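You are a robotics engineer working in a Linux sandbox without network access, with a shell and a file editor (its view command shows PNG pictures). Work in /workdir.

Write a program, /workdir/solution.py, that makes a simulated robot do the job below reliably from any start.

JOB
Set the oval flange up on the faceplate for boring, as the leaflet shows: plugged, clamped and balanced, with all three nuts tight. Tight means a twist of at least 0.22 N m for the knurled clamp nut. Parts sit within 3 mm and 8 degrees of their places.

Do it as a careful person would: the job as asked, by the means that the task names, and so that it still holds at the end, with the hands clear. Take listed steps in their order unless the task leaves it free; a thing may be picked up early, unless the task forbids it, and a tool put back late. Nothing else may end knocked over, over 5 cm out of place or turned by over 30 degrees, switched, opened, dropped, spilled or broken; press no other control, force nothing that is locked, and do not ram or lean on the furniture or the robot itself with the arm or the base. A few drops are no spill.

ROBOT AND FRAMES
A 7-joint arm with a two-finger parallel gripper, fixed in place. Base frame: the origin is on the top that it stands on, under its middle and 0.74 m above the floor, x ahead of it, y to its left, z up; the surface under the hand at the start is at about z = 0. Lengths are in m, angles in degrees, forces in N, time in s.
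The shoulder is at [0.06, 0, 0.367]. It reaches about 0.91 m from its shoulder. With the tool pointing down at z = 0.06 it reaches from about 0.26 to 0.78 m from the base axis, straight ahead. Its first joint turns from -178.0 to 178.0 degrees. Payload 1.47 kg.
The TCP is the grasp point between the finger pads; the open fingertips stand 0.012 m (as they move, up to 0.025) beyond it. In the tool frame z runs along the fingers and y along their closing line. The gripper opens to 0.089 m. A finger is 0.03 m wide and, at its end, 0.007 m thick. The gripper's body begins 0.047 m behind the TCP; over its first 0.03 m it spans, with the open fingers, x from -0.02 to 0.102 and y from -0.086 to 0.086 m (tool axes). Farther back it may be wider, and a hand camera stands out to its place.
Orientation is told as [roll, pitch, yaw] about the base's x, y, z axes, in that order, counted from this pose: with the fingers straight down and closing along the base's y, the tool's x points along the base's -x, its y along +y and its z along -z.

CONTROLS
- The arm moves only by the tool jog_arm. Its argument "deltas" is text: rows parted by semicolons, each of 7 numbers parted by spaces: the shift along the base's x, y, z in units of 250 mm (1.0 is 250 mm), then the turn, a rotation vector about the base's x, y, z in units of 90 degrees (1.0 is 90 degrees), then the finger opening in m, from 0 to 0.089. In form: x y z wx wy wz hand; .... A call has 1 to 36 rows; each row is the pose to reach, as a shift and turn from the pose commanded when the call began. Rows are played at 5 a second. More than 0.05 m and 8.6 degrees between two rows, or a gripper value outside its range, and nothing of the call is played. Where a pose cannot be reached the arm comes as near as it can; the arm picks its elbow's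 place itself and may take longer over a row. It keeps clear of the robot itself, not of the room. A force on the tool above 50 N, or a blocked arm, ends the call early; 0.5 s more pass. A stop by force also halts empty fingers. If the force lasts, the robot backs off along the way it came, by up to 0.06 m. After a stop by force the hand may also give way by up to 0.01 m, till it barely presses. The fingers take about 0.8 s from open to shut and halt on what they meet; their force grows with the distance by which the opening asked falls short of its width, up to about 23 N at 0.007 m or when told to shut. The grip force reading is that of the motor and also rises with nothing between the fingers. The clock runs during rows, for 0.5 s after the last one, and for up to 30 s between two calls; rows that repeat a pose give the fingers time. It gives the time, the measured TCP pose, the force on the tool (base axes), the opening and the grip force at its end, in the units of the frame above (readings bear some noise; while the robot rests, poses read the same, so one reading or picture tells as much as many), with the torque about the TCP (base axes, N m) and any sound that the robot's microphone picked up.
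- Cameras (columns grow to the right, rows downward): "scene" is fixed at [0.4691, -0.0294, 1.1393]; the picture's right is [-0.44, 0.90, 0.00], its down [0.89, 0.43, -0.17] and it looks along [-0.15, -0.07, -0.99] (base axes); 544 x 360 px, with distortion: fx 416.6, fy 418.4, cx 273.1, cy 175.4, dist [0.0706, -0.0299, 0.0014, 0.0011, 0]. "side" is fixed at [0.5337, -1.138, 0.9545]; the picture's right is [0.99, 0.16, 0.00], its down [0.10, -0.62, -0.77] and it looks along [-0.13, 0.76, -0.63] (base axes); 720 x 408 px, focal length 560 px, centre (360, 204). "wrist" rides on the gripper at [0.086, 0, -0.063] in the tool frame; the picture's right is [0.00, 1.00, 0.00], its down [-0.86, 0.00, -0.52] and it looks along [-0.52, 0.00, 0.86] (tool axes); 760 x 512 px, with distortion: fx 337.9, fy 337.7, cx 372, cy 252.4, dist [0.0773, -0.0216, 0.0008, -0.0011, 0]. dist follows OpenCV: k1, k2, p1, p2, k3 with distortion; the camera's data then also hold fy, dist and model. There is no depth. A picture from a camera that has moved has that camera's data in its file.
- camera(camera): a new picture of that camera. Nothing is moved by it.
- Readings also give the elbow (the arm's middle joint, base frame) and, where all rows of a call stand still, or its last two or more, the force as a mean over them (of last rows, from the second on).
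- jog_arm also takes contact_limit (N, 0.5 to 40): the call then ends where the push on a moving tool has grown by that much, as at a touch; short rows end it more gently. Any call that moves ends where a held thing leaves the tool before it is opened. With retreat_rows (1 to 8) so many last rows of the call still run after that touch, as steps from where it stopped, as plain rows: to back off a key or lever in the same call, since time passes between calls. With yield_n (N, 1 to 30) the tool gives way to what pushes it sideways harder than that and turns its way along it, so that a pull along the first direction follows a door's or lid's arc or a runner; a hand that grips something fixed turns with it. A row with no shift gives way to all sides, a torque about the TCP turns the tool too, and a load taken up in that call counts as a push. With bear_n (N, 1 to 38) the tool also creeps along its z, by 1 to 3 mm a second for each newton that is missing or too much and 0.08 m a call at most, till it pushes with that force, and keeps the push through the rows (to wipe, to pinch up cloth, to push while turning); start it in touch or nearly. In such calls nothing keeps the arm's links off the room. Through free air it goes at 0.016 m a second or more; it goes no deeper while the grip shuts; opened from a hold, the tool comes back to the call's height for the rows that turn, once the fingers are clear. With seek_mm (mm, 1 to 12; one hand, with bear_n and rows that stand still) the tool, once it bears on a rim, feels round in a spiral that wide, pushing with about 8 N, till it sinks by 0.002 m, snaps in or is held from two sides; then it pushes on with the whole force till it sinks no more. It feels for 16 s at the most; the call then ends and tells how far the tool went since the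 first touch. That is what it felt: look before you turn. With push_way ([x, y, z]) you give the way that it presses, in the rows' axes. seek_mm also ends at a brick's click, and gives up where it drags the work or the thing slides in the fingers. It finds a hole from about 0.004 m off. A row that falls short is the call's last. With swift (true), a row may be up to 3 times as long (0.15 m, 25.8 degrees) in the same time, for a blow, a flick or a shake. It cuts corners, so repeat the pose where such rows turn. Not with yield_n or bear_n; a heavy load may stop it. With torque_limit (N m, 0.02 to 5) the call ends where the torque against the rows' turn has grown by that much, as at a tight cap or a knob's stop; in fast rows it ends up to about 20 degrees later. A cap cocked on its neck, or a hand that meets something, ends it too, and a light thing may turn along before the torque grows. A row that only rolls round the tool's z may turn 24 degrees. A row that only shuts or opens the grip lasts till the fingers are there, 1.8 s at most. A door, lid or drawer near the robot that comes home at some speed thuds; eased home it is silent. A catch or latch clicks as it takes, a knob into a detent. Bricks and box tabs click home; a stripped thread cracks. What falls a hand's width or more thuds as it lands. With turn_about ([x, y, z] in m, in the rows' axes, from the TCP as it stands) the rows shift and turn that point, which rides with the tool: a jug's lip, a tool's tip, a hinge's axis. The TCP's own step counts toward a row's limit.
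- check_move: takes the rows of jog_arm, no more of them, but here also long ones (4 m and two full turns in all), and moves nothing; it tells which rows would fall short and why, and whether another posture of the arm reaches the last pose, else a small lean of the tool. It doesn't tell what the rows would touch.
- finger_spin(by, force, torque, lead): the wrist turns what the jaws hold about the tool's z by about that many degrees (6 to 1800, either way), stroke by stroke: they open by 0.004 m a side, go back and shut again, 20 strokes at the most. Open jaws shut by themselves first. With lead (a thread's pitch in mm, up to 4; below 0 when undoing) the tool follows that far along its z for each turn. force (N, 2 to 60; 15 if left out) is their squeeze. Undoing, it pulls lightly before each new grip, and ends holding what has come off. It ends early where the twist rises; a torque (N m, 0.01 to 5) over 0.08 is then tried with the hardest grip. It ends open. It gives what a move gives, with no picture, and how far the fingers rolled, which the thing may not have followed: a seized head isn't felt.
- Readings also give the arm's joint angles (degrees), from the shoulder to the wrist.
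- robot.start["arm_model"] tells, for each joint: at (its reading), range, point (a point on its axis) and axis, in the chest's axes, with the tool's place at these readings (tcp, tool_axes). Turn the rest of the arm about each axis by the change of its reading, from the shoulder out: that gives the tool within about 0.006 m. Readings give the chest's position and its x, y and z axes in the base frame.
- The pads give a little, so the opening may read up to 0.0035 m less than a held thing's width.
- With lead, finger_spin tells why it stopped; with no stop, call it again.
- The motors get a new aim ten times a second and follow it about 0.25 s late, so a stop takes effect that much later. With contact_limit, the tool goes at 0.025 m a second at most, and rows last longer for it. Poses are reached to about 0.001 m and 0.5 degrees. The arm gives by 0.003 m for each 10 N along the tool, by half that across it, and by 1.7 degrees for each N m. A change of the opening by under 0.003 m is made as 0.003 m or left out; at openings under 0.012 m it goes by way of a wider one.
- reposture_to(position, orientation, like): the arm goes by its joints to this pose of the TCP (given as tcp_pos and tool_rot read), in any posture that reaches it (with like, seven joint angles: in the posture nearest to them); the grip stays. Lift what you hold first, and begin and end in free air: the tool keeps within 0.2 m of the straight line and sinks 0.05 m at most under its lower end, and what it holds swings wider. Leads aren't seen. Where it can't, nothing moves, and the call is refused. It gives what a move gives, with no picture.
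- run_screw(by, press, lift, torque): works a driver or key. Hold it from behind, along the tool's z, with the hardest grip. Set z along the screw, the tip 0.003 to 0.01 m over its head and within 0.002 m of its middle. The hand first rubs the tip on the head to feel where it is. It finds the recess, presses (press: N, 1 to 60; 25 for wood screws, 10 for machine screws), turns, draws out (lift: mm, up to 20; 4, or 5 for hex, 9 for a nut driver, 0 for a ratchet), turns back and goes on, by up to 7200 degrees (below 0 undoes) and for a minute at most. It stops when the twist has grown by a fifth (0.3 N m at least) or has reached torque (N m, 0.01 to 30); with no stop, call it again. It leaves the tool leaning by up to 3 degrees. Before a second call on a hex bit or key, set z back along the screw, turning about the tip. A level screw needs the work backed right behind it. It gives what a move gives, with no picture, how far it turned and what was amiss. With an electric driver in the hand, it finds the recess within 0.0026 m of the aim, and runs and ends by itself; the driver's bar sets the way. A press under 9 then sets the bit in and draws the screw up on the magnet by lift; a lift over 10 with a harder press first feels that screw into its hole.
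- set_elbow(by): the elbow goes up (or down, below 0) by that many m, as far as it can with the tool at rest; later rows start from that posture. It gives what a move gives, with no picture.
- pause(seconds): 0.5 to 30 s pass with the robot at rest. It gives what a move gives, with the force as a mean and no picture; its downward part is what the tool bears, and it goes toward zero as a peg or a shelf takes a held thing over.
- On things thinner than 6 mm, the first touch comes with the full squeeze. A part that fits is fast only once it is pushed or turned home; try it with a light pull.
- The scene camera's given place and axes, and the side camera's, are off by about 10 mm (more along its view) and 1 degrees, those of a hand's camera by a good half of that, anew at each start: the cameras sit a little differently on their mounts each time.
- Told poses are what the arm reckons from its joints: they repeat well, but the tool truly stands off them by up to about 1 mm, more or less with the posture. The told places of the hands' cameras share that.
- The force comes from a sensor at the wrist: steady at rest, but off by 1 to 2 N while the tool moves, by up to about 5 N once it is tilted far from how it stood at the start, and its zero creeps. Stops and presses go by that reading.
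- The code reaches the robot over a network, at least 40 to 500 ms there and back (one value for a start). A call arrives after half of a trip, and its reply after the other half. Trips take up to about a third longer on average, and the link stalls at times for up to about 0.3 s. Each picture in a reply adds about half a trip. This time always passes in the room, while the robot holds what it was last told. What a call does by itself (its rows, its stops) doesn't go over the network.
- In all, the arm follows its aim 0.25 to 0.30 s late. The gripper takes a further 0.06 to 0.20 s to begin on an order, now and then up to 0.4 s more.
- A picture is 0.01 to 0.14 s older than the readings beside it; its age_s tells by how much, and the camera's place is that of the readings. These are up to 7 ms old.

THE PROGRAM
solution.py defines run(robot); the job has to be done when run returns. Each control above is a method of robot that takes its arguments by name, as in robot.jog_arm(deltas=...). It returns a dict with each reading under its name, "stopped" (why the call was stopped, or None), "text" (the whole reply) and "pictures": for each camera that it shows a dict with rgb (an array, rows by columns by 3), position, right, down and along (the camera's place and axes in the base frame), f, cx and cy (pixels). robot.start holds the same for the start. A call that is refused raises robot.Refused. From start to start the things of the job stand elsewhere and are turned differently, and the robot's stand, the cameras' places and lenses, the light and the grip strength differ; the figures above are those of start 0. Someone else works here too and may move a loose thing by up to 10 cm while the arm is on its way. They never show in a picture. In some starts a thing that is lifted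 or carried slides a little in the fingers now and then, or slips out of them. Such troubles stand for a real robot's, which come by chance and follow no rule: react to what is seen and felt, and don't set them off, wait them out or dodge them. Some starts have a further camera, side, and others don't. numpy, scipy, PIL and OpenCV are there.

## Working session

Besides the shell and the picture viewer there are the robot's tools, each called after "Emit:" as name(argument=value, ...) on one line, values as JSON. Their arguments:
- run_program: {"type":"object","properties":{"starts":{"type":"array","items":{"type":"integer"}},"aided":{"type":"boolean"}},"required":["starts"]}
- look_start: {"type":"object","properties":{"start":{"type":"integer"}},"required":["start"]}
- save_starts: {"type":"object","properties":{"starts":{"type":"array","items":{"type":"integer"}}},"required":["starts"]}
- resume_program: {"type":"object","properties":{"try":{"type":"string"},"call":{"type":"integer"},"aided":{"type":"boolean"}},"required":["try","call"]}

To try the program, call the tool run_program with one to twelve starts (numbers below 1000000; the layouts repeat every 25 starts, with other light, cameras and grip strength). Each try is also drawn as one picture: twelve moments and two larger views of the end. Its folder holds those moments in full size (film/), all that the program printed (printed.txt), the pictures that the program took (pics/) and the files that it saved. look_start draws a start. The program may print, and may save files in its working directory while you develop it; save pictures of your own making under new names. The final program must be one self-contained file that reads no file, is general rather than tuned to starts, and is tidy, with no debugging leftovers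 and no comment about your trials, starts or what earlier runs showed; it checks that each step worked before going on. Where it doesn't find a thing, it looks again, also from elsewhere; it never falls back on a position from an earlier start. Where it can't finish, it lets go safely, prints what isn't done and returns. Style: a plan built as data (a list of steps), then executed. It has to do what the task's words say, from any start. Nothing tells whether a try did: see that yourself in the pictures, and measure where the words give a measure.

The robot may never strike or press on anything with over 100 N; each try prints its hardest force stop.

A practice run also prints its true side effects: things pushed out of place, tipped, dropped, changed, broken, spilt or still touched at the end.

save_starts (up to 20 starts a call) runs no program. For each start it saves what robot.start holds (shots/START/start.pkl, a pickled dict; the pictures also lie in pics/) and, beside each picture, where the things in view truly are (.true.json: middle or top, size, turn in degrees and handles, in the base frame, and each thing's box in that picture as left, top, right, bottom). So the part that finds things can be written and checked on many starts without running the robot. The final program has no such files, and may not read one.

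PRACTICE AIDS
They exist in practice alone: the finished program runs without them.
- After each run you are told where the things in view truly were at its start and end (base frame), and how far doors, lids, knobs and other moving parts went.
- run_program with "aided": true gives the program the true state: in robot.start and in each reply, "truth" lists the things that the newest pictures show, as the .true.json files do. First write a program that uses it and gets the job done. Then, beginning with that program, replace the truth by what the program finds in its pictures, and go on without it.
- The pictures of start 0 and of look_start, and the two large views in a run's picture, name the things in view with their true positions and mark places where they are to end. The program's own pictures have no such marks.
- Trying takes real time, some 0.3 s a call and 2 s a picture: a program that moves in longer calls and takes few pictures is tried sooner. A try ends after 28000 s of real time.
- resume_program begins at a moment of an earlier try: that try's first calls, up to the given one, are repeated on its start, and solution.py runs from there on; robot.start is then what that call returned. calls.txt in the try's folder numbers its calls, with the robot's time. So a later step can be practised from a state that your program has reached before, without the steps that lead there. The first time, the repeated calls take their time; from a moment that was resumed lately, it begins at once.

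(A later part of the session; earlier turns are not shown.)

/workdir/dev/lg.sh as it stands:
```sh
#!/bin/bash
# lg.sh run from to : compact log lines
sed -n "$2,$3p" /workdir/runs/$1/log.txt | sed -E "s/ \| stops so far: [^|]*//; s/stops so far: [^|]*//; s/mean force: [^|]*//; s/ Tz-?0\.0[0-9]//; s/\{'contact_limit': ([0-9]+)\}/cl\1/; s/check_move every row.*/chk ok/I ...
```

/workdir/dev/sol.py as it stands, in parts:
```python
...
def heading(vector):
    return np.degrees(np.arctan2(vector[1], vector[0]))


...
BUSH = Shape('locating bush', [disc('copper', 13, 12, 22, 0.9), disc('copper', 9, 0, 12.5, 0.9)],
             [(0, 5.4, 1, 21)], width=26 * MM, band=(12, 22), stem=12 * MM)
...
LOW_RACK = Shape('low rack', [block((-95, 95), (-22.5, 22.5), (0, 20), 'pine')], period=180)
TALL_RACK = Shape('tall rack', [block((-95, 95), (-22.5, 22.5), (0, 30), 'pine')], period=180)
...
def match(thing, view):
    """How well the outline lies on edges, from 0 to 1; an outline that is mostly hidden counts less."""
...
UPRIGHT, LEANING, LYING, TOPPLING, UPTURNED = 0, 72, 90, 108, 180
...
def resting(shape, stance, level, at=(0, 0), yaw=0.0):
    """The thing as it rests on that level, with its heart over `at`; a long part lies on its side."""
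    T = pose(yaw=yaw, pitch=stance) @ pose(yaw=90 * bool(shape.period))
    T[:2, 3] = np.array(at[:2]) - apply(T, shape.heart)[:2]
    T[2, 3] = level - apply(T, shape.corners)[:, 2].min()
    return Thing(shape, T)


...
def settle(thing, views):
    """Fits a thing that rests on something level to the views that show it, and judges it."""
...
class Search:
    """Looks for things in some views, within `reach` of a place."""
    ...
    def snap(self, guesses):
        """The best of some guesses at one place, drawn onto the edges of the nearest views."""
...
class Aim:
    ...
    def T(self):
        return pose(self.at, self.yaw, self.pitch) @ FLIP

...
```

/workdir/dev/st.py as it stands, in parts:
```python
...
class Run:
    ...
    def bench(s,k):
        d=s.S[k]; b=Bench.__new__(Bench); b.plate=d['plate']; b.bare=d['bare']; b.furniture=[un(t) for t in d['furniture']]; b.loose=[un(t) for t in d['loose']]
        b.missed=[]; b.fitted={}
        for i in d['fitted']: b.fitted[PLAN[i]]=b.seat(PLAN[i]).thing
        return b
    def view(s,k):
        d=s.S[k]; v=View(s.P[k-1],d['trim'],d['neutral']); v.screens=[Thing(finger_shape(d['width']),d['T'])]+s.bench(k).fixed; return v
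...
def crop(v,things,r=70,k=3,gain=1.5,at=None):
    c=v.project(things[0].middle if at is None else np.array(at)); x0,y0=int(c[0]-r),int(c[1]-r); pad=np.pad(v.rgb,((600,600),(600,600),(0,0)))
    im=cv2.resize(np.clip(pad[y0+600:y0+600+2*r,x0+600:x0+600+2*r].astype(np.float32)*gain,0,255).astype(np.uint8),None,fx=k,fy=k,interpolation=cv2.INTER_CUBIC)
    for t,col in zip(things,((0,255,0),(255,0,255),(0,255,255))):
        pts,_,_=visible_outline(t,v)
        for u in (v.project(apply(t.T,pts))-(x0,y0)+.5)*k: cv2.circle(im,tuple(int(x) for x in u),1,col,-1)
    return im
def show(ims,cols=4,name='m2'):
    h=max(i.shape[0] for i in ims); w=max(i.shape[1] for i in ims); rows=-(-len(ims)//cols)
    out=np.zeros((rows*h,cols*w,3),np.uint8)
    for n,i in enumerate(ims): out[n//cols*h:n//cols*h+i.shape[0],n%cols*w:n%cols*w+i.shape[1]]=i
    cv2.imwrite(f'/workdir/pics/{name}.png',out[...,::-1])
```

```bash
cd /workdir/dev; grep -nE '^(>|!)' ../runs/035_start532/log.txt | sed -n 42,110p | cut -c1-200; sed -n 1,200p src/a_shapes.py | sed -n 95,200p
```

```text
164:> search [336.2 -16.9 10.8] = None  cpu10
165:> recover outer bush the fingers missed the locating bush = None  cpu10
166:> choose outer bush = Grasp(3.7 bush([336.8 -16.8 19.1] z[-0.0, -0.0, 1.0] y-0 s0.65) Aim([336.8 -16.8 46.5] y180 tw183 p0.0) o38)  
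171:> recognise bush([336.8 -16.8 19.1] z[-0.0, -0.0, 1.0] y-0 s0.65) = bush([341.1 -19.1 19.1] z[-0.0, 0.0, -1.0] y-180 s0.69)  
172:! fetch outer bush Trouble the locating bush does not lie as it seemed to
176:> recover outer bush the locating bush does not lie as it seemed to = None  
177:> choose outer bush = Grasp(8.6 bush([341.1 -19.1 19.1] z[-0.0, 0.0, -1.0] y-180 s0.69) Aim([343.0 -8.6 31.6] y260 tw262 p-30.0) o38)  cpu6
182:> recognise bush([341.1 -19.1 19.1] z[-0.0, 0.0, -1.0] y-180 s0.69) = None  
183:! fetch outer bush Trouble the locating bush is not where it was
195:> update  = None bus62* but80 but75 fla71 plu83 plu78 pos70* pos69 cla92 cla86 wei96 wei96 was84 was84 was82 nut92 nut88 nut81 lacking [] cpu10
196:> search [341.1 -19.1 19.1] = None  cpu10
197:> recover outer bush the locating bush is not where it was = None  cpu10
198:> choose outer bush = Grasp(17.8 bush([337.1 -21.0 10.9] z[0.0, 0.0, -1.0] y180 s0.62) Aim([339.1 -17.5 30.1] y60 tw64 p30.0) o32)  cpu2
204:> recognise bush([337.1 -21.0 10.9] z[0.0, 0.0, -1.0] y180 s0.62) = bush([335.3 -21.6 10.9] z[-0.0, 0.0, -1.0] y-180 s0.96)  
212:> push bush([335.3 -21.6 10.9] z[-0.0, 0.0, -1.0] y-180 s0.96) = None  
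213:! fetch outer bush Trouble the fingers missed the locating bush
225:> update  = None bus63 but84 but74 fla76 plu83 plu78 pos70* pos69 cla92 cla86 wei92 wei96 was84 was84 was82 nut92 nut88 nut81 lacking [] 
226:> search [335.3 -21.6 10.9] = None  
227:> recover outer bush the fingers missed the locating bush = None  
228:> choose outer bush = Grasp(3.7 bush([329.1 -64.2 10.8] z[-0.0, -0.0, 1.0] y0 s0.63) Aim([329.1 -64.2 38.1] y170 tw183 p0.0) o38)  
233:> recognise bush([329.1 -64.2 10.8] z[-0.0, -0.0, 1.0] y0 s0.63) = bush([328.7 -67.9 10.8] z[-0.0, -0.0, -1.0] y-180 s0.86)  
234:! fetch outer bush Trouble the locating bush does not lie as it seemed to
238:> recover outer bush the locating bush does not lie as it seemed to = None  
239:> choose outer bush = Grasp(12.3 bush([328.7 -67.9 10.8] z[-0.0, -0.0, -1.0] y-180 s0.86) Aim([325.5 -76.8 27.4] y250 tw266 p52.0) o38)  cpu2
244:> recognise bush([328.7 -67.9 10.8] z[-0.0, -0.0, -1.0] y-180 s0.86) = bush([327.9 -66.8 10.7] z[0.0, 0.0, -1.0] y180 s0.91)  
248:> fetch outer bush = None bush([-7.3 -0.0 17.7] z[-0.79, 0.0, 0.62] y-103 s0.00) cpu3
249:> line_up seat = None  
250:> line_up seatB = None  
254:> measure_hold  = None bush([-6.7 0.0 18.0] z[-0.79, 0.0, 0.61] y-103 s0.74) 
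255:> line_up seatB = Aim([355.6 -339.1 23.1] y224 tw273 p-37.7) 7.5mm  
257:> lower Aim([355.6 -339.1 23.1] y224 tw273 p-37.7) 7.5mm 4 = 7.5mm  
270:> update  = None bus71* but78 but74 fla76 plu83 plu78 pos70* pos69 cla92 cla86 wei97 wei96 was84 was84 was82 nut94 nut89 nut88 lacking [] cpu2
271:> search [343.9 -350.4 0.0] = None  cpu3
272:> put_down = None  cpu3
273:> choose outer bush = Grasp(10.3 bush([347.8 -347.3 11.5] z[-0.68, -0.66, 0.31] y-136 s0.71) Aim([332.4 -362.2 30.3] y224 tw277 p20.0) o38)  cpu5
278:> recognise bush([347.8 -347.3 11.5] z[-0.68, -0.66, 0.31] y-136 s0.71) = bush([348.0 -346.5 11.3] z[-0.68, -0.66, 0.32] y-136 s0.77)  
282:> fetch outer bush = None bush([13.7 -0.0 25.1] z[-0.79, 0.0, -0.62] y-180 s0.00) cpu5
287:> measure_hold  = None bush([13.6 -0.2 25.4] z[-0.78, -0.0, -0.62] y180 s0.71) 
288:> line_up seat = Aim([538.2 -157.0 71.5] y105 tw123 p-51.5) 5.0mm  
290:> lower Aim([538.2 -157.0 71.5] y105 tw123 p-51.5) 5.0mm 6 = 8.7mm  
292:> lower Aim([538.2 -157.0 71.5] y105 tw123 p-51.5) 5.0mm 14 = 5.0mm  
296:> inspect 1 off [-0.9 -0.2 -1.7] tilt0 s0.56
306:> inspect 3 off [-1.0 1.0 -2.4] tilt0 s0.95
307:> check outer bush = False  
309:> inspect 1 off [-0.5 1.4 -0.8] tilt0 s0.96
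310:> check outer bush = True  
311:> recover outer bush the locating bush does not sit right = None  
312:> do outer bush = None  cpu62
313:> choose first rest button = Grasp(3.8 button([347.6 -113.1 9.8] z[-0.0, -0.0, 1.0] y0 s0.78) Aim([347.6 -113.1 37.3] y180 tw201 p0.0) o30)  
318:> recognise button([347.6 -113.1 9.8] z[-0.0, -0.0, 1.0] y0 s0.78) = button([347.8 -112.8 9.8] z[0.0, 0.0, 1.0] y0 s0.72)  
322:> fetch first rest button = None button([0.0 -0.0 27.5] z[-0.0, 0.0, -1.0] y-0 s0.00) 
326:> measure_hold  = None button([-3.8 0.1 26.6] z[0.64, 0.0, -0.77] y0 s0.82) 
327:> line_up seat = None  
331:> measure_hold  = None button([-0.8 0.0 27.9] z[0.01, 0.0, -1.0] y-0 s0.76) 
335:> measure_hold  = None button([-0.4 0.1 27.7] z[0.0, 0.0, -1.0] y0 s0.79) 
336:> line_up seatB = Aim([344.2 -350.2 38.7] y204 tw255 p0.1) 0.0mm  
338:> lower Aim([344.2 -350.2 38.7] y204 tw255 p0.1) 0.0mm 4 = -1.3mm  
351:> update  = None but91 but74 fla76 plu83 plu78 pos70* pos69 cla92 cla86 wei96 wei96 was84 was84 was82 nut94 nut90 nut88 lacking [] 
352:> search [343.9 -350.4 0.0] = None  
353:> put_down = None  
354:> choose first rest button = Grasp(3.2 button([343.8 -350.8 10.4] z[0.0, -0.0, 1.0] y0 s0.91) Aim([343.8 -350.8 37.9] y130 tw181 p0.0) o30)  
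359:> recognise button([343.8 -350.8 10.4] z[0.0, -0.0, 1.0] y0 s0.91) = button([344.3 -351.4 10.2] z[0.0, -0.0, 1.0] y-0 s0.86)  
363:> fetch first rest button = None button([-0.0 -0.0 27.5] z[0.0, 0.0, -1.0] y-50 s0.00) 
367:> measure_hold  = None button([-0.0 -0.4 28.8] z[-0.0, -0.0, -1.0] y-50 s0.75) 
368:> line_up seat = Aim([519.4 -105.9 73.8] y210 tw223 p-0.1) 0.0mm  
370:> lower Aim([519.4 -105.9 73.8] y210 tw223 p-0.1) 0.0mm 6 = 11.2mm  
372:> lower Aim([519.4 -105.9 73.8] y210 tw223 p-0.1) 0.0mm 14 = -2.0mm  
376:> inspect 1 off [-0.5 1.4 -0.6] tilt0 s0.64
377:> check first rest button = True  
            n = int(max(np.linalg.norm(b - a), np.linalg.norm(c - a), np.linalg.norm(c - b)) / spacing) + 1
            i, j = np.triu_indices(n + 1)
            points.append(a + np.outer(i / n, b - a) + np.outer(1 - j / n, c - a))
        points = np.vstack(points)
        return points[np.unique((points / spacing).round(), axis=0, return_index=True)[1]]


def circle(radius, x=0.0, count=40):
    angles = np.linspace(0, 2 * np.pi, count, endpoint=False)
    return np.c_[x + radius * np.cos(angles), radius * np.sin(angles)]


def at_height(outline, z):
    return np.c_[outline, np.full(len(outline), z)]


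def lathe(colour, *rings):
    """A turned body through rings of (radius, height)."""
    return Solid(np.vstack([at_height(circle(r), z) for r, z in rings]), colour)


def disc(colour, radius, low, high, chamfer=0.6):
    return lathe(colour, (radius - chamfer, low), (radius, low + chamfer),
                 (radius, high - chamfer), (radius - chamfer, high))


def slab(colour, outline, low, high):
    return Solid(np.vstack([at_height(outline, low), at_height(outline, high)]), colour)


def block(x, y, z, colour=None):
    return Solid([(a, b, c) for a in x for b in y for c in z], colour)


@dataclass(eq=False)
class Shape:
    """A thing as drawn: its bodies, the main one first, and its bores as (x, radius, low, high).

    A part is gripped across `width` on the band between two heights, and has a `stem` that goes
    into a hole. Its look repeats after a turn of `period` (0 if it is round), and `two_faced`
    parts have no wrong side up.
    """
    name: str
    solids: list
    bores: list = field(default_factory=list)
    width: float = 0
    band: tuple = (0, 0)
    stem: float = 0
    period: float = 0
    two_faced: bool = False

    @cached_property
    def corners(self):
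        return np.vstack([solid.corners for solid in self.solids])

    @cached_property
    def height(self):
        return self.corners[:, 2].max()

    @cached_property
    def radius(self):
        return np.hypot(*self.corners[:, :2].T).max()

    @cached_property
    def middle(self):
        return UP * self.height / 2

    @cached_property
    def heart(self):
        """The middle of what has the main body's colour."""
        corners = np.vstack([solid.corners for solid in self.solids if solid.colour == self.solids[0].colour])
        return (corners.min(0) + corners.max(0)) / 2

    @cached_property
    def bulk(self):
        return np.linalg.norm(self.corners - self.middle, axis=1).max()

    @cached_property
    def skin(self):
        spacing = np.clip(self.radius / 35, 2.5 * MM, 8 * MM)
        return np.vstack([solid.skin(spacing) for solid in self.solids])


BUSH = Shape('locating bush', [disc('copper', 13, 12, 22, 0.9), disc('copper', 9, 0, 12.5, 0.9)],
             [(0, 5.4, 1, 21)], width=26 * MM, band=(12, 22), stem=12 * MM)
BUTTON = Shape('rest button', [disc('black', 9, 12, 22), disc('black', 5, 0, 12.5, 0.9)],
               width=18 * MM, band=(12, 22), stem=12 * MM)
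FLANGE = Shape('oval flange',
               [slab('steel', np.vstack([circle(15, -40), circle(25), circle(15, 40)]), 0.3, 11.7),
                disc('steel', 16, 11, 28)],
               [(0, 9, 1, 27), (-40, 5.5, 1, 11), (40, 5.5, 1, 11)], width=32 * MM, band=(12, 28), period=180)
PLUG = Shape('locating plug', [lathe('red', (9, 22.3), (9, 40.5), (7.5, 42)),
                               lathe('steel', (2, 0), (5, 5), (5, 22.8))], width=18 * MM, band=(22, 42), stem=22 * MM)
POST = Shape('heel post', [disc('steel', 10, 12, 34), disc('steel', 5, 0, 12.5, 0.9),
                           lathe('steel', (3.5, 33.5), (3.5, 39.5), (2, 41))],
             width=20 * MM, band=(12, 34), stem=12 * MM)
STRAP = Shape('strap clamp',
              [slab('blue', [(-33, -12), (21, -12), (33, -6), (33, 6), (21, 12), (-33, 12)], 0.2, 9.8)],
              [(7, 5.6, 1, 9), (-23, 4.2, 1, 9)], width=24 * MM, band=(0, 10), period=360, two_faced=True)
LARGE_WEIGHT = Shape('large balance weight', [disc('green', 28, 0, 14)], [(0, 5.5, 1, 13)],
                     width=56 * MM, band=(0, 14), two_faced=True)
SMALL_WEIGHT = Shape('small balance weight', [disc('green', 21, 0, 14)], [(0, 5.5, 1, 13)],
                     width=42 * MM, band=(0, 14), two_faced=True)
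WASHER = Shape('clamp washer', [disc('steel', 12, 0, 5, 0.4)], [(0, 5.5, 0.8, 4.2)],
               width=24 * MM, band=(0, 5), two_faced=True)
NUT = Shape('clamp nut', [disc('brass', 15, 6, 18), disc('brass', 10, 0, 6.5)], [(0, 5.2, 1, 17)],
```

```bash
cd /workdir/dev; cat > w1.py <<'E'
from st import *
R=Run('035_start532')
ims=[]
for ks in ((16,17,18),(20,21,22),(24,25,26),(29,30,31),(38,39,40)):
    vs=[R.view(k) for k in ks]; S=Search(vs,np.array([.3366,-.017,0]),.2)
    out=[]
    for stance in (UPRIGHT,UPTURNED):
        t=settle(S.snap([resting(BUSH,stance,0,(.3366,-.017))]),vs); out.append(t)
        print(ks,stance,(t.middle*1000).round(1),'%.2f'%t.score,['%.2f'%match(t,v) for v in vs])
    ims+=[crop(v,out,r=40,k=4,gain=1.2) for v in vs]
show(ims[:12],6)
E
python3 w1.py
```

```text
(16, 17, 18) 0 [335.6 -20.3  11.1] 0.69 ['0.76', '0.63', '0.30']
(16, 17, 18) 180 [336.2 -17.9  10.5] 0.78 ['0.78', '0.79', '0.78']
(20, 21, 22) 0 [336.8 -16.4  10.8] 0.78 ['0.56', '0.67', '0.89']
(20, 21, 22) 180 [336.8 -17.2  10.9] 0.84 ['0.84', '0.82', '0.85']
(24, 25, 26) 0 [337.  -17.2  10.8] 0.79 ['0.69', '0.77', '0.81']
(24, 25, 26) 180 [336.8 -17.3  10.9] 0.85 ['0.85', '0.85', '0.83']
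(29, 30, 31) 0 [337.1 -19.   10.9] 0.79 ['0.52', '0.67', '0.91']
(29, 30, 31) 180 [337.1 -20.3  10.9] 0.86 ['0.86', '0.82', '0.86']
(38, 39, 40) 0 [338.1 -24.8  11. ] 0.01 ['-0.03', '0.00', '0.04']
(38, 39, 40) 180 [330.1 -22.8  11. ] 0.02 ['0.03', '0.02', '0.07']
```

View /workdir/pics/m2.png

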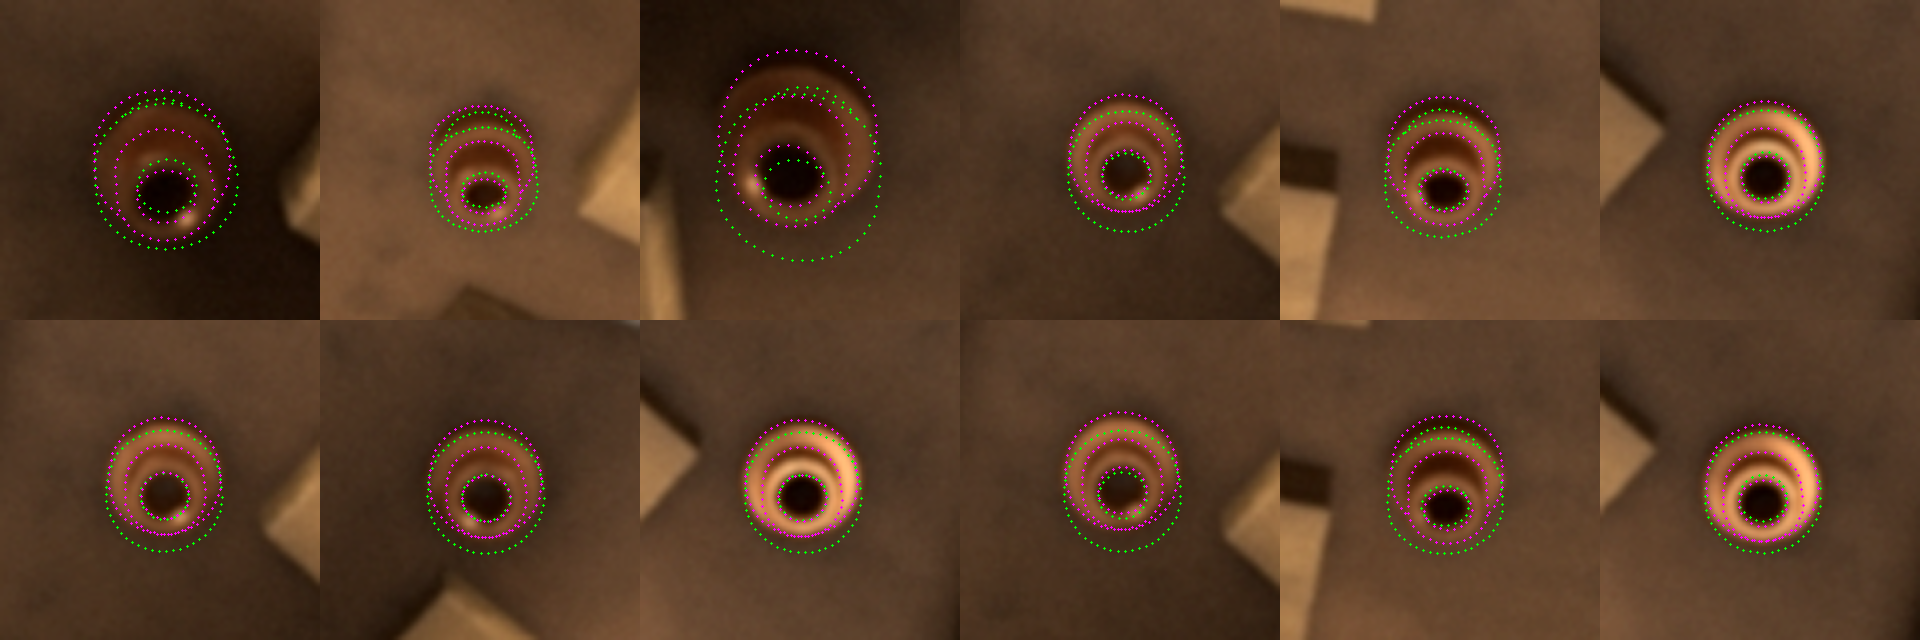

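```bash
cd /workdir/dev; cat src/c_hand.py; sed -n 1,215p src/c_room.py
```

```text
# ---------------------------------------------------------------- the hand and its room

SHOULDER = np.array([0.06, 0.0, 0.367])
UPPER_ARM, FOREARM, FOREARM_DROOP = 0.298, 0.351, 12.75
FLIP = np.diag([-1.0, 1.0, -1.0, 1.0])
CAMERA_AT = np.array([0.086, 0.0, -0.063])
WIDEST = 0.089
RELEASE = 0.006
BOX_MARGINS = np.array([0, 0, 0, 0, 1, 1, 3, 3, 5]) * MM


def azimuth(point):
    return heading(point - SHOULDER)


@dataclass(frozen=True, eq=False)
class Aim:
    """A pose of the tool with its closing line level; a positive pitch raises the camera's side."""
    at: np.ndarray
    yaw: float
    pitch: float = 0.0

    @staticmethod
    def of(T, near=0.0):
        """The aim nearest to a 4x4 tool pose, with its yaw counted near that one."""
        return Aim(T[:3, 3].copy(), near + wrap(heading(T[:3, 1]) - 90 - near), heading((-T[2, 2], T[2, 0])))

    @cached_property
    def T(self):
        return pose(self.at, self.yaw, self.pitch) @ FLIP

    @cached_property
    def wrist(self):
        """The middle of the arm's wrist, which is set off from the tool's axis towards the shoulder."""
        axis = self.T[:3, 2]
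        back = self.at - 0.247 * axis
        side = SHOULDER + 0.25 * UP - back
        side -= (side @ axis) * axis
        return back + 0.076 * side / np.linalg.norm(side)

    @cached_property
    def stretch(self):
        return np.linalg.norm(self.wrist - SHOULDER)

    @cached_property
    def slack(self):
        """How many degrees the tool could lean further outward before the wrist risks flipping over."""
        out, axis, reach = towards(azimuth(self.wrist)), self.T[:3, 2], self.wrist - SHOULDER
        cosine = (FOREARM ** 2 + self.stretch ** 2 - UPPER_ARM ** 2) / (2 * FOREARM * self.stretch)
        forearm = heading((reach @ out, reach[2])) - np.degrees(np.arccos(min(cosine, 1))) - FOREARM_DROOP
        aside = abs(out[0] * axis[1] - out[1] * axis[0])
        return wrap(forearm - heading((axis @ out, axis[2]))) + 25 - min(50 * aside, 30)

    @property
    def in_reach(self):
        return 0.15 < self.stretch < 0.644 and apart(self.wrist, SHOULDER) > 0.12 and self.slack > 0

    @property
    def cost(self):
        """A cost that grows with the lean, and towards the limits of the reach and of the wrist's turn."""
        spare = min(self.twist, 360 - self.twist) - abs(self.pitch * np.sin(np.radians(self.twist)))
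        if not self.in_reach or spare < 15:
            return np.inf
        return (3 * np.exp((self.stretch - 0.644) / 0.015) + 3 * np.exp((0.15 - self.stretch) / 0.04)
                + 6 * np.exp(-spare / 25) + 3 * np.exp(-self.slack / 10) + (self.pitch / 35) ** 2)

    def shifted(self, shift):
        return Aim(self.at + shift, self.yaw, self.pitch)

    def backed(self, distance):
        return self.shifted(-distance * self.T[:3, 2])

    def turn_from(self, other):
        return np.hypot(self.yaw - other.yaw, self.pitch - other.pitch)

    def among(self, others, within=0.03):
        return any(self.turn_from(other) < 20 and apart(self.at, other.at) < within for other in others)

    @property
    def twist(self):
        """The yaw against the way from the shoulder, 0 to 360; the wrist's end stops are at both ends."""
        return (self.yaw - azimuth(self.at)) % 360

    def wound(self):
        """The same pose, with the yaw counted as the wrist has to turn."""
        return Aim(self.at, azimuth(self.at) + self.twist, self.pitch)


def overhead(turn, reach, z, yaw, pitch=0.0):
    """An aim by its turn about the shoulder and its reach from there."""
    return Aim(SHOULDER * (1, 1, 0) + reach * towards(turn) + z * UP, yaw, pitch)


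def spaced(waypoints, step, turn):
    """Poses along the waypoints after the first, at most so far and so many degrees apart."""
    aims = []
    for a, b in zip(waypoints, waypoints[1:]):
        count = int(np.ceil(max(np.linalg.norm(b.at - a.at) / step, b.turn_from(a) / turn) - 1e-6))
        aims += [Aim(a.at + (b.at - a.at) * s, a.yaw + (b.yaw - a.yaw) * s, a.pitch + (b.pitch - a.pitch) * s)
                 for s in np.linspace(0, 1, count + 1)[1:]]
    return aims


def tip_reach(opening):
    """How far the fingertips stand beyond the TCP; they swing on links of 55 mm."""
    return np.sqrt(0.055 ** 2 - (opening / 2 - 0.009) ** 2) - 0.030


@cache
def hand_boxes(opening):
    """The hand as boxes in the tool frame, by their two corners; the fingers' boxes come first."""
    inner, tip = opening / 2 / MM, tip_reach(opening) / MM
    boxes = []
    for half_width, thickness, low, high in ((15, 7, tip - 17, tip), (15, 12.5, tip - 42, tip - 17),
                                             (17, 24, tip - 62, tip - 41)):
        boxes += [((-half_width, inner, low), (half_width, inner + thickness, high)),
                  ((-half_width, -inner - thickness, low), (half_width, -inner, high))]
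    span = max(inner + 42, 62)
    boxes += [((-20, -span, -100), (20, span, -47)), ((20, -25, -140), (105, 25, -72)),
              ((-45, -55, -300), (45, 55, -77))]
    return np.array(boxes) * MM


def finger_shape(opening):
    """The fingers, their links and the gripper's body, a little swollen, as they screen the hand camera."""
    inner, tip = opening / 2 / MM, tip_reach(opening) / MM
    solids = [block(*box.T) for box in hand_boxes(opening)[[0, 1, 2, 3, 6]] / MM + [[-1, -0.5, 0], [1, 0.5, 1.5]]]
    link = [(inner, tip - 42), (inner + 14, tip - 42), (0.5 * inner + 40, -47), (5, -47)]
    solids += [Solid([(x, side * y, z) for x in (-18, 18) for y, z in link]) for side in (1, -1)]
    return Shape('fingers', solids)


def gaze(target, distance, yaw, pitch):
    """The pose from which the hand camera has the target in view above the fingers, at that distance."""
    axes = Aim(np.zeros(3), yaw, pitch).T[:3, :3]
    return Aim(target - axes @ (CAMERA_AT + distance * np.array([-0.42, 0, 0.907])), yaw, pitch).wound()


LEVELS = (0, 0.13, 0.16, 0.2, 0.26, 0.34)


def carried(held, aim):
    """A thing that is given in the tool's frame, at this pose of the tool."""
    return Thing(held.shape, aim.T @ held.T, held.score)


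def in_hand(thing, aim):
    return Thing(thing.shape, inverse(aim.T) @ thing.T, thing.score)


class Room:
    """The things around the hand, as obstacles and as screens."""

    def __init__(self, things, walls):
        self.things, self.planes = things, np.vstack([(0, 0, 1, 0), walls])
        self.points = np.vstack([thing.skin for thing in things]).astype(np.float32)
        self.tree, self.cells = cKDTree(self.points), {}
        self.leaflet = cKDTree(np.vstack([thing.skin for thing in things if thing.shape is SHEET] + [-UP]))

    def around(self, point):
        """The obstacles' points within the fingers' range of about that point."""
        cell = tuple((point / 0.02).round())
        if cell not in self.cells:
            self.cells[cell] = self.points[self.tree.query_ball_point(0.02 * np.array(cell), 0.11)]
        return self.cells[cell]

    def clearance(self, aim, opening):
        """The least gap around the hand, up to 1 cm. It counts threefold ahead of the tips, which feel their way."""
        boxes = hand_boxes(round(opening, 4))
        centres, halves = boxes.mean(1), (boxes[:, 1] - boxes[:, 0]) / 2
        axes, at = aim.T[:3, :3].astype(np.float32), aim.at.astype(np.float32)
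        normals, offsets = self.planes[:, :3].T, self.planes[:, 3]
        gaps = (apply(aim.T, centres) @ normals + offsets - halves @ abs(axes.T @ normals)).min(1)
        gaps[:2] *= 3
        for group in (slice(0, 2), slice(2, 6), slice(6, 9)):
            if (gaps - BOX_MARGINS).min() <= 0:
                return 0.0
            points = self.around(aim.at) if group.start < 6 else self.points[(self.points - at) @ axes[:, 2] < -0.035]
            local = (points - at) @ axes
            near = local[((local > boxes[group, 0].min(0) - 0.015) & (local < boxes[group, 1].max(0) + 0.015)).all(1)]
            if len(near):
                outside = np.maximum(abs(near[:, None] - centres[group]) - halves[group], 0)
                outside[..., 2] *= 3 if group.start == 0 else 1
                gaps[group] = np.minimum(gaps[group], np.sqrt((outside * outside).sum(2).min(0)))
        forearm = aim.wrist + np.outer((0, 0.2, 0.4), SHOULDER + 0.15 * UP - aim.wrist)
        heel = apply(aim.T, (-0.076 * np.sign(aim.pitch), 0, -0.247))
        return min((gaps - BOX_MARGINS).min(), ([aim.wrist, aim.backed(0.247).at] @ normals + offsets).min() - 0.08,
                   self.leaflet.query(forearm, distance_upper_bound=0.1)[0].min() - 0.08,
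                   self.tree.query(heel, distance_upper_bound=0.08)[0] - 0.06 if abs(aim.pitch) > 35 else 1, 0.01)

    def gap(self, thing):
        """The least gap between a thing and the obstacles, up to 1 cm."""
        return min(self.tree.query(thing.skin[::2], distance_upper_bound=0.01)[0].min(), 0.01)

    def hidden(self, points, aim):
        """The share of the points that the hand camera cannot see from this pose of the tool."""
        eye = apply(aim.T, CAMERA_AT)
        return np.any([thing.hides(points, eye) for thing in self.things], axis=0).mean()

    def passes(self, aims, opening, held, margin):
        """Whether the hand, with what it holds, keeps that margin and its reach at all these poses."""
        return all(aim.in_reach and self.clearance(aim, opening) >= margin
                   and (held is None or self.gap(carried(held, aim)) >= margin) for aim in aims)

    def route(self, start, goal, opening, held):
        """The lowest clear way between two poses in free air, or None."""
        count = int(max(np.linalg.norm(goal.at - start.at) / 0.035, goal.turn_from(start) / 7)) + 2
        shares = np.linspace(0, 1, count + 1)
        turns, radii, slope, twists, pitches = np.linspace(
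            *[(azimuth(end.at), apart(end.at, SHOULDER), end.at[2], end.yaw - azimuth(end.at), end.pitch)
              for end in (start, goal)], count + 1).T
        bow = np.minimum(1, 3 * np.minimum(shares, 1 - shares))
        tracks = [np.linspace(start.at, goal.at, count + 1)]
        tracks += [SHOULDER + np.array([r * towards(turn) for r, turn in zip(reach, turns)])
                   for reach in (radii, radii + (0.36 - radii) * bow)]
        margin = 0.8 * min(min(self.clearance(end, opening), self.gap(carried(held, end)) if held else 1)
                           for end in (start, goal))
        margins = (margin, min(margin, 2.5 * MM))
        for margin, height, lean, rise, track in product(margins, LEVELS, (1, 1 - bow), (1, bow), tracks):
            places = np.c_[track[:, :2], slope + rise * np.maximum(height - slope, 0)]
            way = [Aim(at, azimuth(at) + twist, pitch) for at, twist, pitch in zip(places, twists, pitches * lean)]
            way = spaced([start] + way + [goal], 0.044, 8) or [goal]
            probes = way[::-3] + spaced([start] + way, 0.02, 8)
            if min(apart(at, SHOULDER) for at in places) > 0.09 and self.passes(probes, opening, held, margin):
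                return way
        return None

    def vantages(self, target, count):
        """Poses from which the hand camera sees the bench around a place, each from another side."""
        around = target + at_height(circle(0.05, count=8), 0.012)
        aims = [gaze(target, distance, azimuth(target) + twist, pitch) for distance, twist, pitch in
                product((0.26, 0.33), range(60, 301, 30), (-20, -5, 10, 25, 40))]
        costs = {aim: aim.cost - (aim.pitch / 35) ** 2 + ((aim.pitch - 15) / 30) ** 2 + 4 * aim.at[2]
                 + 4 * self.hidden(around, aim)
                 for aim in aims if aim.at[2] > 0.14 and self.passes([aim], 0, None, 0.009)}
        chosen = []
        for aim in sorted(costs, key=costs.get):
            eye = apply(aim.T, CAMERA_AT)
            if len(chosen) < count and all(apart(eye, apply(other.T, CAMERA_AT)) > 0.09 for other in chosen):
                chosen.append(aim)
        return sorted(chosen, key=lambda aim: aim.twist)


# ---------------------------------------------------------------- grasps

PITCHES = (0, 10, -10, 20, -20, 30, -30, 38, -38, 45, -45, 52)
APPROACH = 0.085
ABOVE = 0.012


@dataclass
class Seat:
    """Where a part is to go, and how far it slides straight down to get there.

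    On the bench it may face any way, unless it lies. A nut on its stud has to be on the tool's axis.
    """
    thing: Thing
    slides: float
    on_bench: bool = False

    @property
    def hover(self):
        return UP * (self.slides + ABOVE)

    @property
    def drops(self):
        """The heights from which the part may be let go: once it is guided, or when it is to lie anyway."""
        guided = self.slides > 0.01 and not self.on_bench and self.thing.shape is not NUT
        most = min(self.slides - 6.5 * MM, 0.013) if guided or not self.thing.upright else MM
        return np.arange(0, most, 2.5 * MM)

    def threads(self, thing):
        """Whether the thing is a nut that has begun to go down this stud."""
        return (thing.shape is NUT and thing.upright and apart(thing.middle, self.thing.middle) < 4 * MM
                and thing.middle[2] < self.thing.middle[2] + self.slides)

    def poses(self, held):
        """The poses of the tool, its closing line level, that put the held part on the seat."""
        shape = self.thing.shape
        if shape is NUT and not self.on_bench and (held.T[2, 2] > -0.9985 or abs(held.middle[0]) > 2 * MM):
            return []
        flips = [np.eye(4), pose(UP * shape.height, 180, 180)][:1 + shape.two_faced]
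        turns, sides = np.arange(0, 360, 15 if self.on_bench or not shape.period else shape.period), (90,)
        if not self.thing.upright:
            turns, sides = (0, -10, 10), (90, 270)
        aims = []
        for flip in flips:
            tool = flip @ inverse(held.T)
            spins = [0] if shape.period else [side - heading(tool[:3, 1]) for side in sides]
            for spin, turn in product(spins, turns):
                there = self.thing.turned(turn).T @ pose(yaw=spin) @ tool
                aim = Aim.of(there)
                if abs(there[2, 1]) < 0.1 and abs(aim.pitch) < 56:
                    aims.append(aim.wound())
        return aims


def squeeze_cost(gap):
    return np.inf if gap < 0.7 * MM else max(0, 5 * MM / gap - 1)


def placing(room, seat, held, yaw, shunned=()):
    """The cheapest clear way to seat the held part: its cost, the tool's pose, and how far above that it lets go."""
    best = (np.inf, None, 0)
    opening = held.shape.width + RELEASE
    options = [(aim.cost + abs(aim.yaw - yaw) / 300 + 500 * drop, aim, drop)
               for aim, drop in product(seat.poses(held), seat.drops) if not aim.among(shunned)]
    for cost, aim, drop in sorted(options, key=lambda option: option[0]):
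        if cost > best[0] - 0.3 or cost == np.inf:
            break
        low = aim.shifted(UP * drop)
        cost += squeeze_cost(room.clearance(low, opening))
        free = [low.shifted(seat.hover * share) for share in (0.3, 0.6, 1)] + [low.backed(0.03), low.backed(0.06)]
        if cost < best[0] and room.passes(free, opening, None, 0.7 * MM):
            best = (cost, aim, drop)
    return best


@cache
def grips(band, slant):
    """Places for the middle of a part's band on the pads, as (cost, across, depth from the fingertips).

    `slant` is the angle between the part's axis and the fingers.
    """
    length = band[1] - band[0]
    along, across = np.outer(towards(slant)[:2], np.linspace(-0.5, 0.5, 21) * length)
    usual = max(length / 2 - 1.5, 3.5)
    options = []
    for offset, depth in product(np.arange(-12, 15, 3), {usual + 3, usual, max(usual - 2.5, 1), 1, -2}):
        touch = ((abs(offset + across) < 14) & (along < depth)).mean() * length
        bite = depth - along.min()
        if touch > 3.4 and bite > 3:
            cost = 1.5 * (min(length, 10) / touch) ** 2 + (offset / 7) ** 2 + 0.15 * abs(depth - usual) + 4 / bite
            options.append((cost, offset * MM, depth * MM))
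    return options


def grasps(thing):
    """The poses of the tool in which the fingers close on the thing, each with a cost; cheapest first."""
    shape = thing.shape
    centre = thing.band_middle
    if shape.period and abs(thing.T[2, 2]) < 0.7:
        yaws = []
    elif shape is STRAP or not thing.standing:
        yaws = heading(thing.T[:3, 0 if shape is STRAP else 2]) + np.array([0, 180])
    else:
        yaws = np.arange(0, 360, 10)
    options = []
    for yaw, pitch in product(yaws, PITCHES):
        axes = Aim(centre, yaw, pitch).T[:3, :3]
        plain = Aim(centre - axes[:, 2] * tip_reach(shape.width), yaw, pitch).wound()
        axis, strain = axes.T @ thing.T[:3, 2], plain.cost
        options += [(cost + strain, plain, axes @ (-offset, 0, depth))
```

```bash
cd /workdir/dev; sed -n 215,340p src/c_room.py; ./lg.sh 035_start532 140 152 200; ./lg.sh 035_start532 198 213 200; cat > w2.py <<'E'
from st import *
R=Run('035_start532')
ims=[]
for k in (23,28,37):
    v=R.view(k); b=R.bench(k)
    racks=[t for t in b.furniture if t.shape in (LOW_RACK,TALL_RACK)]
    bush=[t for t in b.loose if t.shape is BUSH]
    print(k,[(t.shape.name,(t.middle*1000).round(),round(heading(t.T[:3,0])),round(t.score,2)) for t in racks])
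    ims.append(crop(v,bush+racks,r=200,k=2,gain=1.6,at=bush[0].middle))
show(ims,3)
E
python3 w2.py
```

```text
        options += [(cost + strain, plain, axes @ (-offset, 0, depth))
                    for cost, offset, depth in grips(shape.band, round(heading((axis[2], axis[0])))) if strain < np.inf]
    for cost, plain, shift in sorted(options, key=lambda option: option[0]):
        yield cost, plain.shifted(shift)


def handlings(parts):
    """Ways to go on with one of the parts, as (cost, part, stance on the bench or None for the seat).

    A fallen part may have to be laid down first, or carried into the open, so that it can be righted.
    """
    for cost, stance in ((0, None), (8, UPRIGHT)):
        yield from ((cost, part, stance) for part in parts if part.upright or not part.standing)
    fallen = [part for part in parts if not part.upright]
    yield from ((24, part, TOPPLING if part.standing else LYING) for part in fallen)
    yield from ((46, part, UPTURNED) for part in fallen if part.standing)


def way_out(room, thing, aim):
    """Waypoints that lift the thing off what it stands in, and then clear: up, back, or from under an overhang."""
    held, foot = in_hand(thing, aim), thing.skin[:, 2].min()
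    core = apply(thing.T, (7 * MM * (thing.shape is STRAP), 0, 0))
    inside = room.points[np.hypot(*(room.points - core)[:, :2].T) < 6 * MM, 2]
    caught = thing.standing and (inside < foot + thing.shape.height).any()
    free = aim.shifted(UP * (np.max(inside[inside < foot + 0.055 * caught], initial=foot) - foot + 3 * MM))
    ways = [[free, free.backed(APPROACH)], [free, free.shifted(UP * 0.05)],
            [free, free.backed(0.05), free.backed(0.05).shifted(UP * 0.025)]]
    for turn in range(0, 360, 45):
        aside = free.shifted(0.014 * towards(aim.yaw + turn))
        ways.append([free, aside, aside.shifted(UP * 0.05)])
    best = (MM, None)
    for way in ways:
        aims = spaced(way, 0.01, 10)
        if room.passes([free] + aims, thing.shape.width, None, 0.5 * MM):
            gap = min(room.gap(carried(held, step)) for step in aims)
            best = max(best, (gap, way), key=lambda option: option[0])
        if best[0] > 3.5 * MM:
            break
    return best[1]


@dataclass
class Grasp:
    """A way to take a thing: the tool's pose and opening, and the way out."""
    cost: float
    thing: Thing
    aim: Aim
    opening: float
    way_out: list

    @property
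    def hover(self):
        return self.aim.backed(0.045 / np.cos(np.radians(min(abs(self.aim.pitch), 45))))


def plan_grasp(room, thing, seat, limit, shunned):
    """The best way below a cost limit to take the thing so that it can go on the seat, or None."""
    best, placings, width, dead_ends = None, {}, thing.shape.width, 0
    for cost, aim in grasps(thing):
        if cost > limit or dead_ends > 20:
            break
        if aim.among(shunned):
            continue
        held = in_hand(thing, aim)
        along, _, axis, at = held.T[:3].T
        key = tuple(np.r_[at / MM, 50 * axis, 50 * along * bool(thing.shape.period)].round())
        if placings.get(key, 0) + cost > limit:
            continue
        tight, opening = min((squeeze_cost(room.clearance(aim, width + slack)) + extra, width + slack)
                             for slack, extra in ((0.012, 0), (0.006, 1)))
        if cost + tight > limit:
            continue
        if key not in placings:
            placings[key] = placing(room, seat, held, aim.yaw)[0]
        grasp = Grasp(cost + tight + placings[key], thing, aim, opening, [])
        if grasp.cost < limit:
            grasp.cost += 8 * room.hidden(apply(thing.T, thing.shape.solids[0].corners[::10]), grasp.hover) ** 2
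        if (grasp.cost < limit and room.passes([aim], width, None, 0.7 * MM)
                and room.passes(spaced([aim, aim.backed(APPROACH)], 0.02, 10), opening, None, 0.7 * MM)):
            grasp.way_out = way_out(room, thing, aim)
            if grasp.way_out:
                best, limit = grasp, grasp.cost - 0.5
            else:
                dead_ends += 1
    return best


def strokes(room, thing):
    """Ways for the shut fingers to move a thing, as (cost, pose where they meet it, direction, whether from above)."""
    skin = thing.skin
    top = skin[:, 2].max()
    crest = skin[skin[:, 2] > top - 0.7 * MM]
    tips = ((0, 0), (0, 0.011), (0, -0.011), (25, -0.015), (-25, 0.015), (45, -0.015))
    for turn in range(0, 360, 20):
        way = towards(turn)
        gaps = [room.tree.query(skin[::4] + s * way + 3 * MM * UP)[0].min() for s in (0.012, 0.025, 0.04)]
        goal = thing.middle + 0.04 * way
        gain = (100 * np.minimum(gaps, 0.025).sum() + 100 * min(room.tree.query(goal + 0.1 * UP)[0], 0.08)
                + 2 * abs(way @ thing.T[:3, 2]) - 60 * max(apart(goal, SHOULDER) - 0.6, 0))
        front = crest[crest @ way > (crest @ way).max() - 5 * MM].mean(0)
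        spots = ((front, 3 * MM, True), (thing.middle, 4 * MM, False), (thing.middle, 9 * MM, False))
        for (spot, depth, drags), side, (pitch, offset) in product(spots, (90, 270, 0, 180), tips):
            edge = apply(Aim(np.zeros(3), turn + side, pitch).T, (offset, 0, tip_reach(0)))
            aim = Aim(np.r_[spot[:2], top - depth] - edge, turn + side, pitch).wound()
            if aim.cost < np.inf:
                yield aim.cost - gain + 100 * depth + 50 * abs(offset), aim, way, drags


def plan_stroke(room, thing, shunned):
    """The two ends of a stroke that drags or sweeps the thing into the open, or tips it over; None if there is none."""
    crowded = Room(room.things + [thing], room.planes[1:])
    for _, aim, way, drags in sorted(strokes(room, thing), key=lambda stroke: stroke[0]):
        end = aim.shifted(0.03 * way)
        if room.passes([aim, end], 0, None, MM):
            starts = (aim.shifted(-s * way) for s in np.arange(0.008, 0.07, 0.004))
            start = aim if drags else next((s for s in starts if crowded.clearance(s, 0) > 3 * MM), None)
            if (start and not start.among(shunned, 0.01)
                    and crowded.passes(spaced([start.backed(0.008), start.backed(APPROACH)], 0.02, 10), 0, None, MM)
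                    and room.passes(spaced([start.backed(0.01), start, end, end.backed(0.06)], 0.01, 10), 0, None, MM)):
                return start, end
    return None


 # 103 jog 2 t195 [356.6 39.8 66.8] F [0.0 -0.3 -0.2] w32.0 q 8 36 20 128 -45 72 176 
 # 104 pic 28
> recognise bush([336.6 -16.6 10.9] z[-0.0, -0.0, -1.0] y180 s0.84) = bush([336.2 -16.9 10.8] z[-0.0, -0.0, -1.0] y-180 s0.91) 
 # 105 jog 3 cl5 t198 [341.2 -2.2 32.8] F [0.1 -0.2 0.5] w32.0 q 14 38 9 133 -47 63 175 | stopped in row 2: touch
 # 106 jog 2 t199 [341.3 -2.2 32.9] F [0.1 -0.2 0.0] w32.0 q 14 38 9 133 -47 62 175 
 # 107 jog 3 cl15 t202 [357.6 42.7 70.4] F [0.1 -0.4 0.2] w32.0 q 17 34 12 128 -40 70 172 
 # 108 chk ok
 # 109 jog 19 t207 [335.5 -22.0 128.0] F [0.0 0.1 0.1] w0.0 q 20 -11 -28 168 -13 22 14 
 # 110 jog 8 {'contact_limit': 2.5} t212 [335.2 -22.5 47.3] F [-0.1 -0.1 0.8] w0.0 q 6 16 -1 164 38 1 -23 | stopped in row 7: touch
 # 111 jog 3 cl16 t214 [330.3 -52.0 46.0] F [-0.3 -0.7 0.3] w0.0 q 0 16 -1 164 36 0 -28 
> push bush([336.2 -16.9 10.8] z[-0.0, -0.0, -1.0] y-180 s0.91) = None 
! fetch outer bush Trouble the fingers missed the locating bush
 # 112 jog 3 cl15 t217 [330.5 -51.5 106.3] F [0.3 -0.4 -0.2] w0.0 q 21 -4 -34 168 -9 15 6 
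> choose outer bush = Grasp(17.8 bush([337.1 -21.0 10.9] z[0.0, 0.0, -1.0] y180 s0.62) Aim([339.1 -17.5 30.1] y60 tw64 p30.0) o32) cpu2
 # 145 chk ok
 # 146 jog 19 t302 [420.3 9.8 157.6] F [-0.4 -0.5 0.4] w32.0 q -62 -16 71 163 -16 8 66 
 # 147 jog 13 t305 [360.1 19.7 103.9] F [0.0 0.1 0.6] w32.0 q -92 -36 114 145 18 46 124 
 # 148 jog 2 t306 [351.2 4.8 75.3] F [0.1 -0.2 0.1] w32.0 q -98 -38 121 147 22 40 121 
 # 149 pic 37
> recognise bush([337.1 -21.0 10.9] z[0.0, 0.0, -1.0] y180 s0.62) = bush([335.3 -21.6 10.9] z[-0.0, 0.0, -1.0] y-180 s0.96) 
 # 150 jog 3 cl5 t309 [338.9 -15.3 34.8] F [0.5 0.5 1.6] w32.0 q -108 -42 131 148 28 31 117 | stopped in row 3: touch
 # 151 jog 2 t310 [338.9 -15.4 34.8] F [0.3 0.5 1.2] w32.0 q -108 -42 131 148 28 31 117 
 # 152 jog 3 cl15 t313 [353.8 10.3 86.6] F [0.1 -0.3 0.0] w32.0 q -95 -37 118 146 22 42 122 
 # 153 chk ok
 # 154 jog 19 t318 [339.2 -2.4 127.5] F [-0.1 -0.2 0.4] w0.0 q -13 -9 14 168 7 21 5 
 # 155 jog 8 {'contact_limit': 2.5} t323 [339.3 -2.4 42.0] F [0.1 0.1 0.6] w0.0 q -3 17 -1 164 -14 -1 20 
 # 156 jog 3 cl16 t326 [329.6 -51.0 41.7] F [0.1 0.1 0.4] w0.0 q -13 16 -2 165 -17 -2 12 
> push bush([335.3 -21.6 10.9] z[-0.0, 0.0, -1.0] y-180 s0.96) = None 
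! fetch outer bush Trouble the fingers missed the locating bush
23 [('low rack', array([231.,  45.,   9.]), 135, 0.87), ('tall rack', array([298., 112.,  15.]), 135, 0.81)]
28 [('low rack', array([231.,  45.,   9.]), 135, 0.87), ('tall rack', array([298., 112.,  15.]), 135, 0.81)]
37 [('low rack', array([231.,  45.,   9.]), 135, 0.87), ('tall rack', array([298., 112.,  15.]), 135, 0.81)]
```

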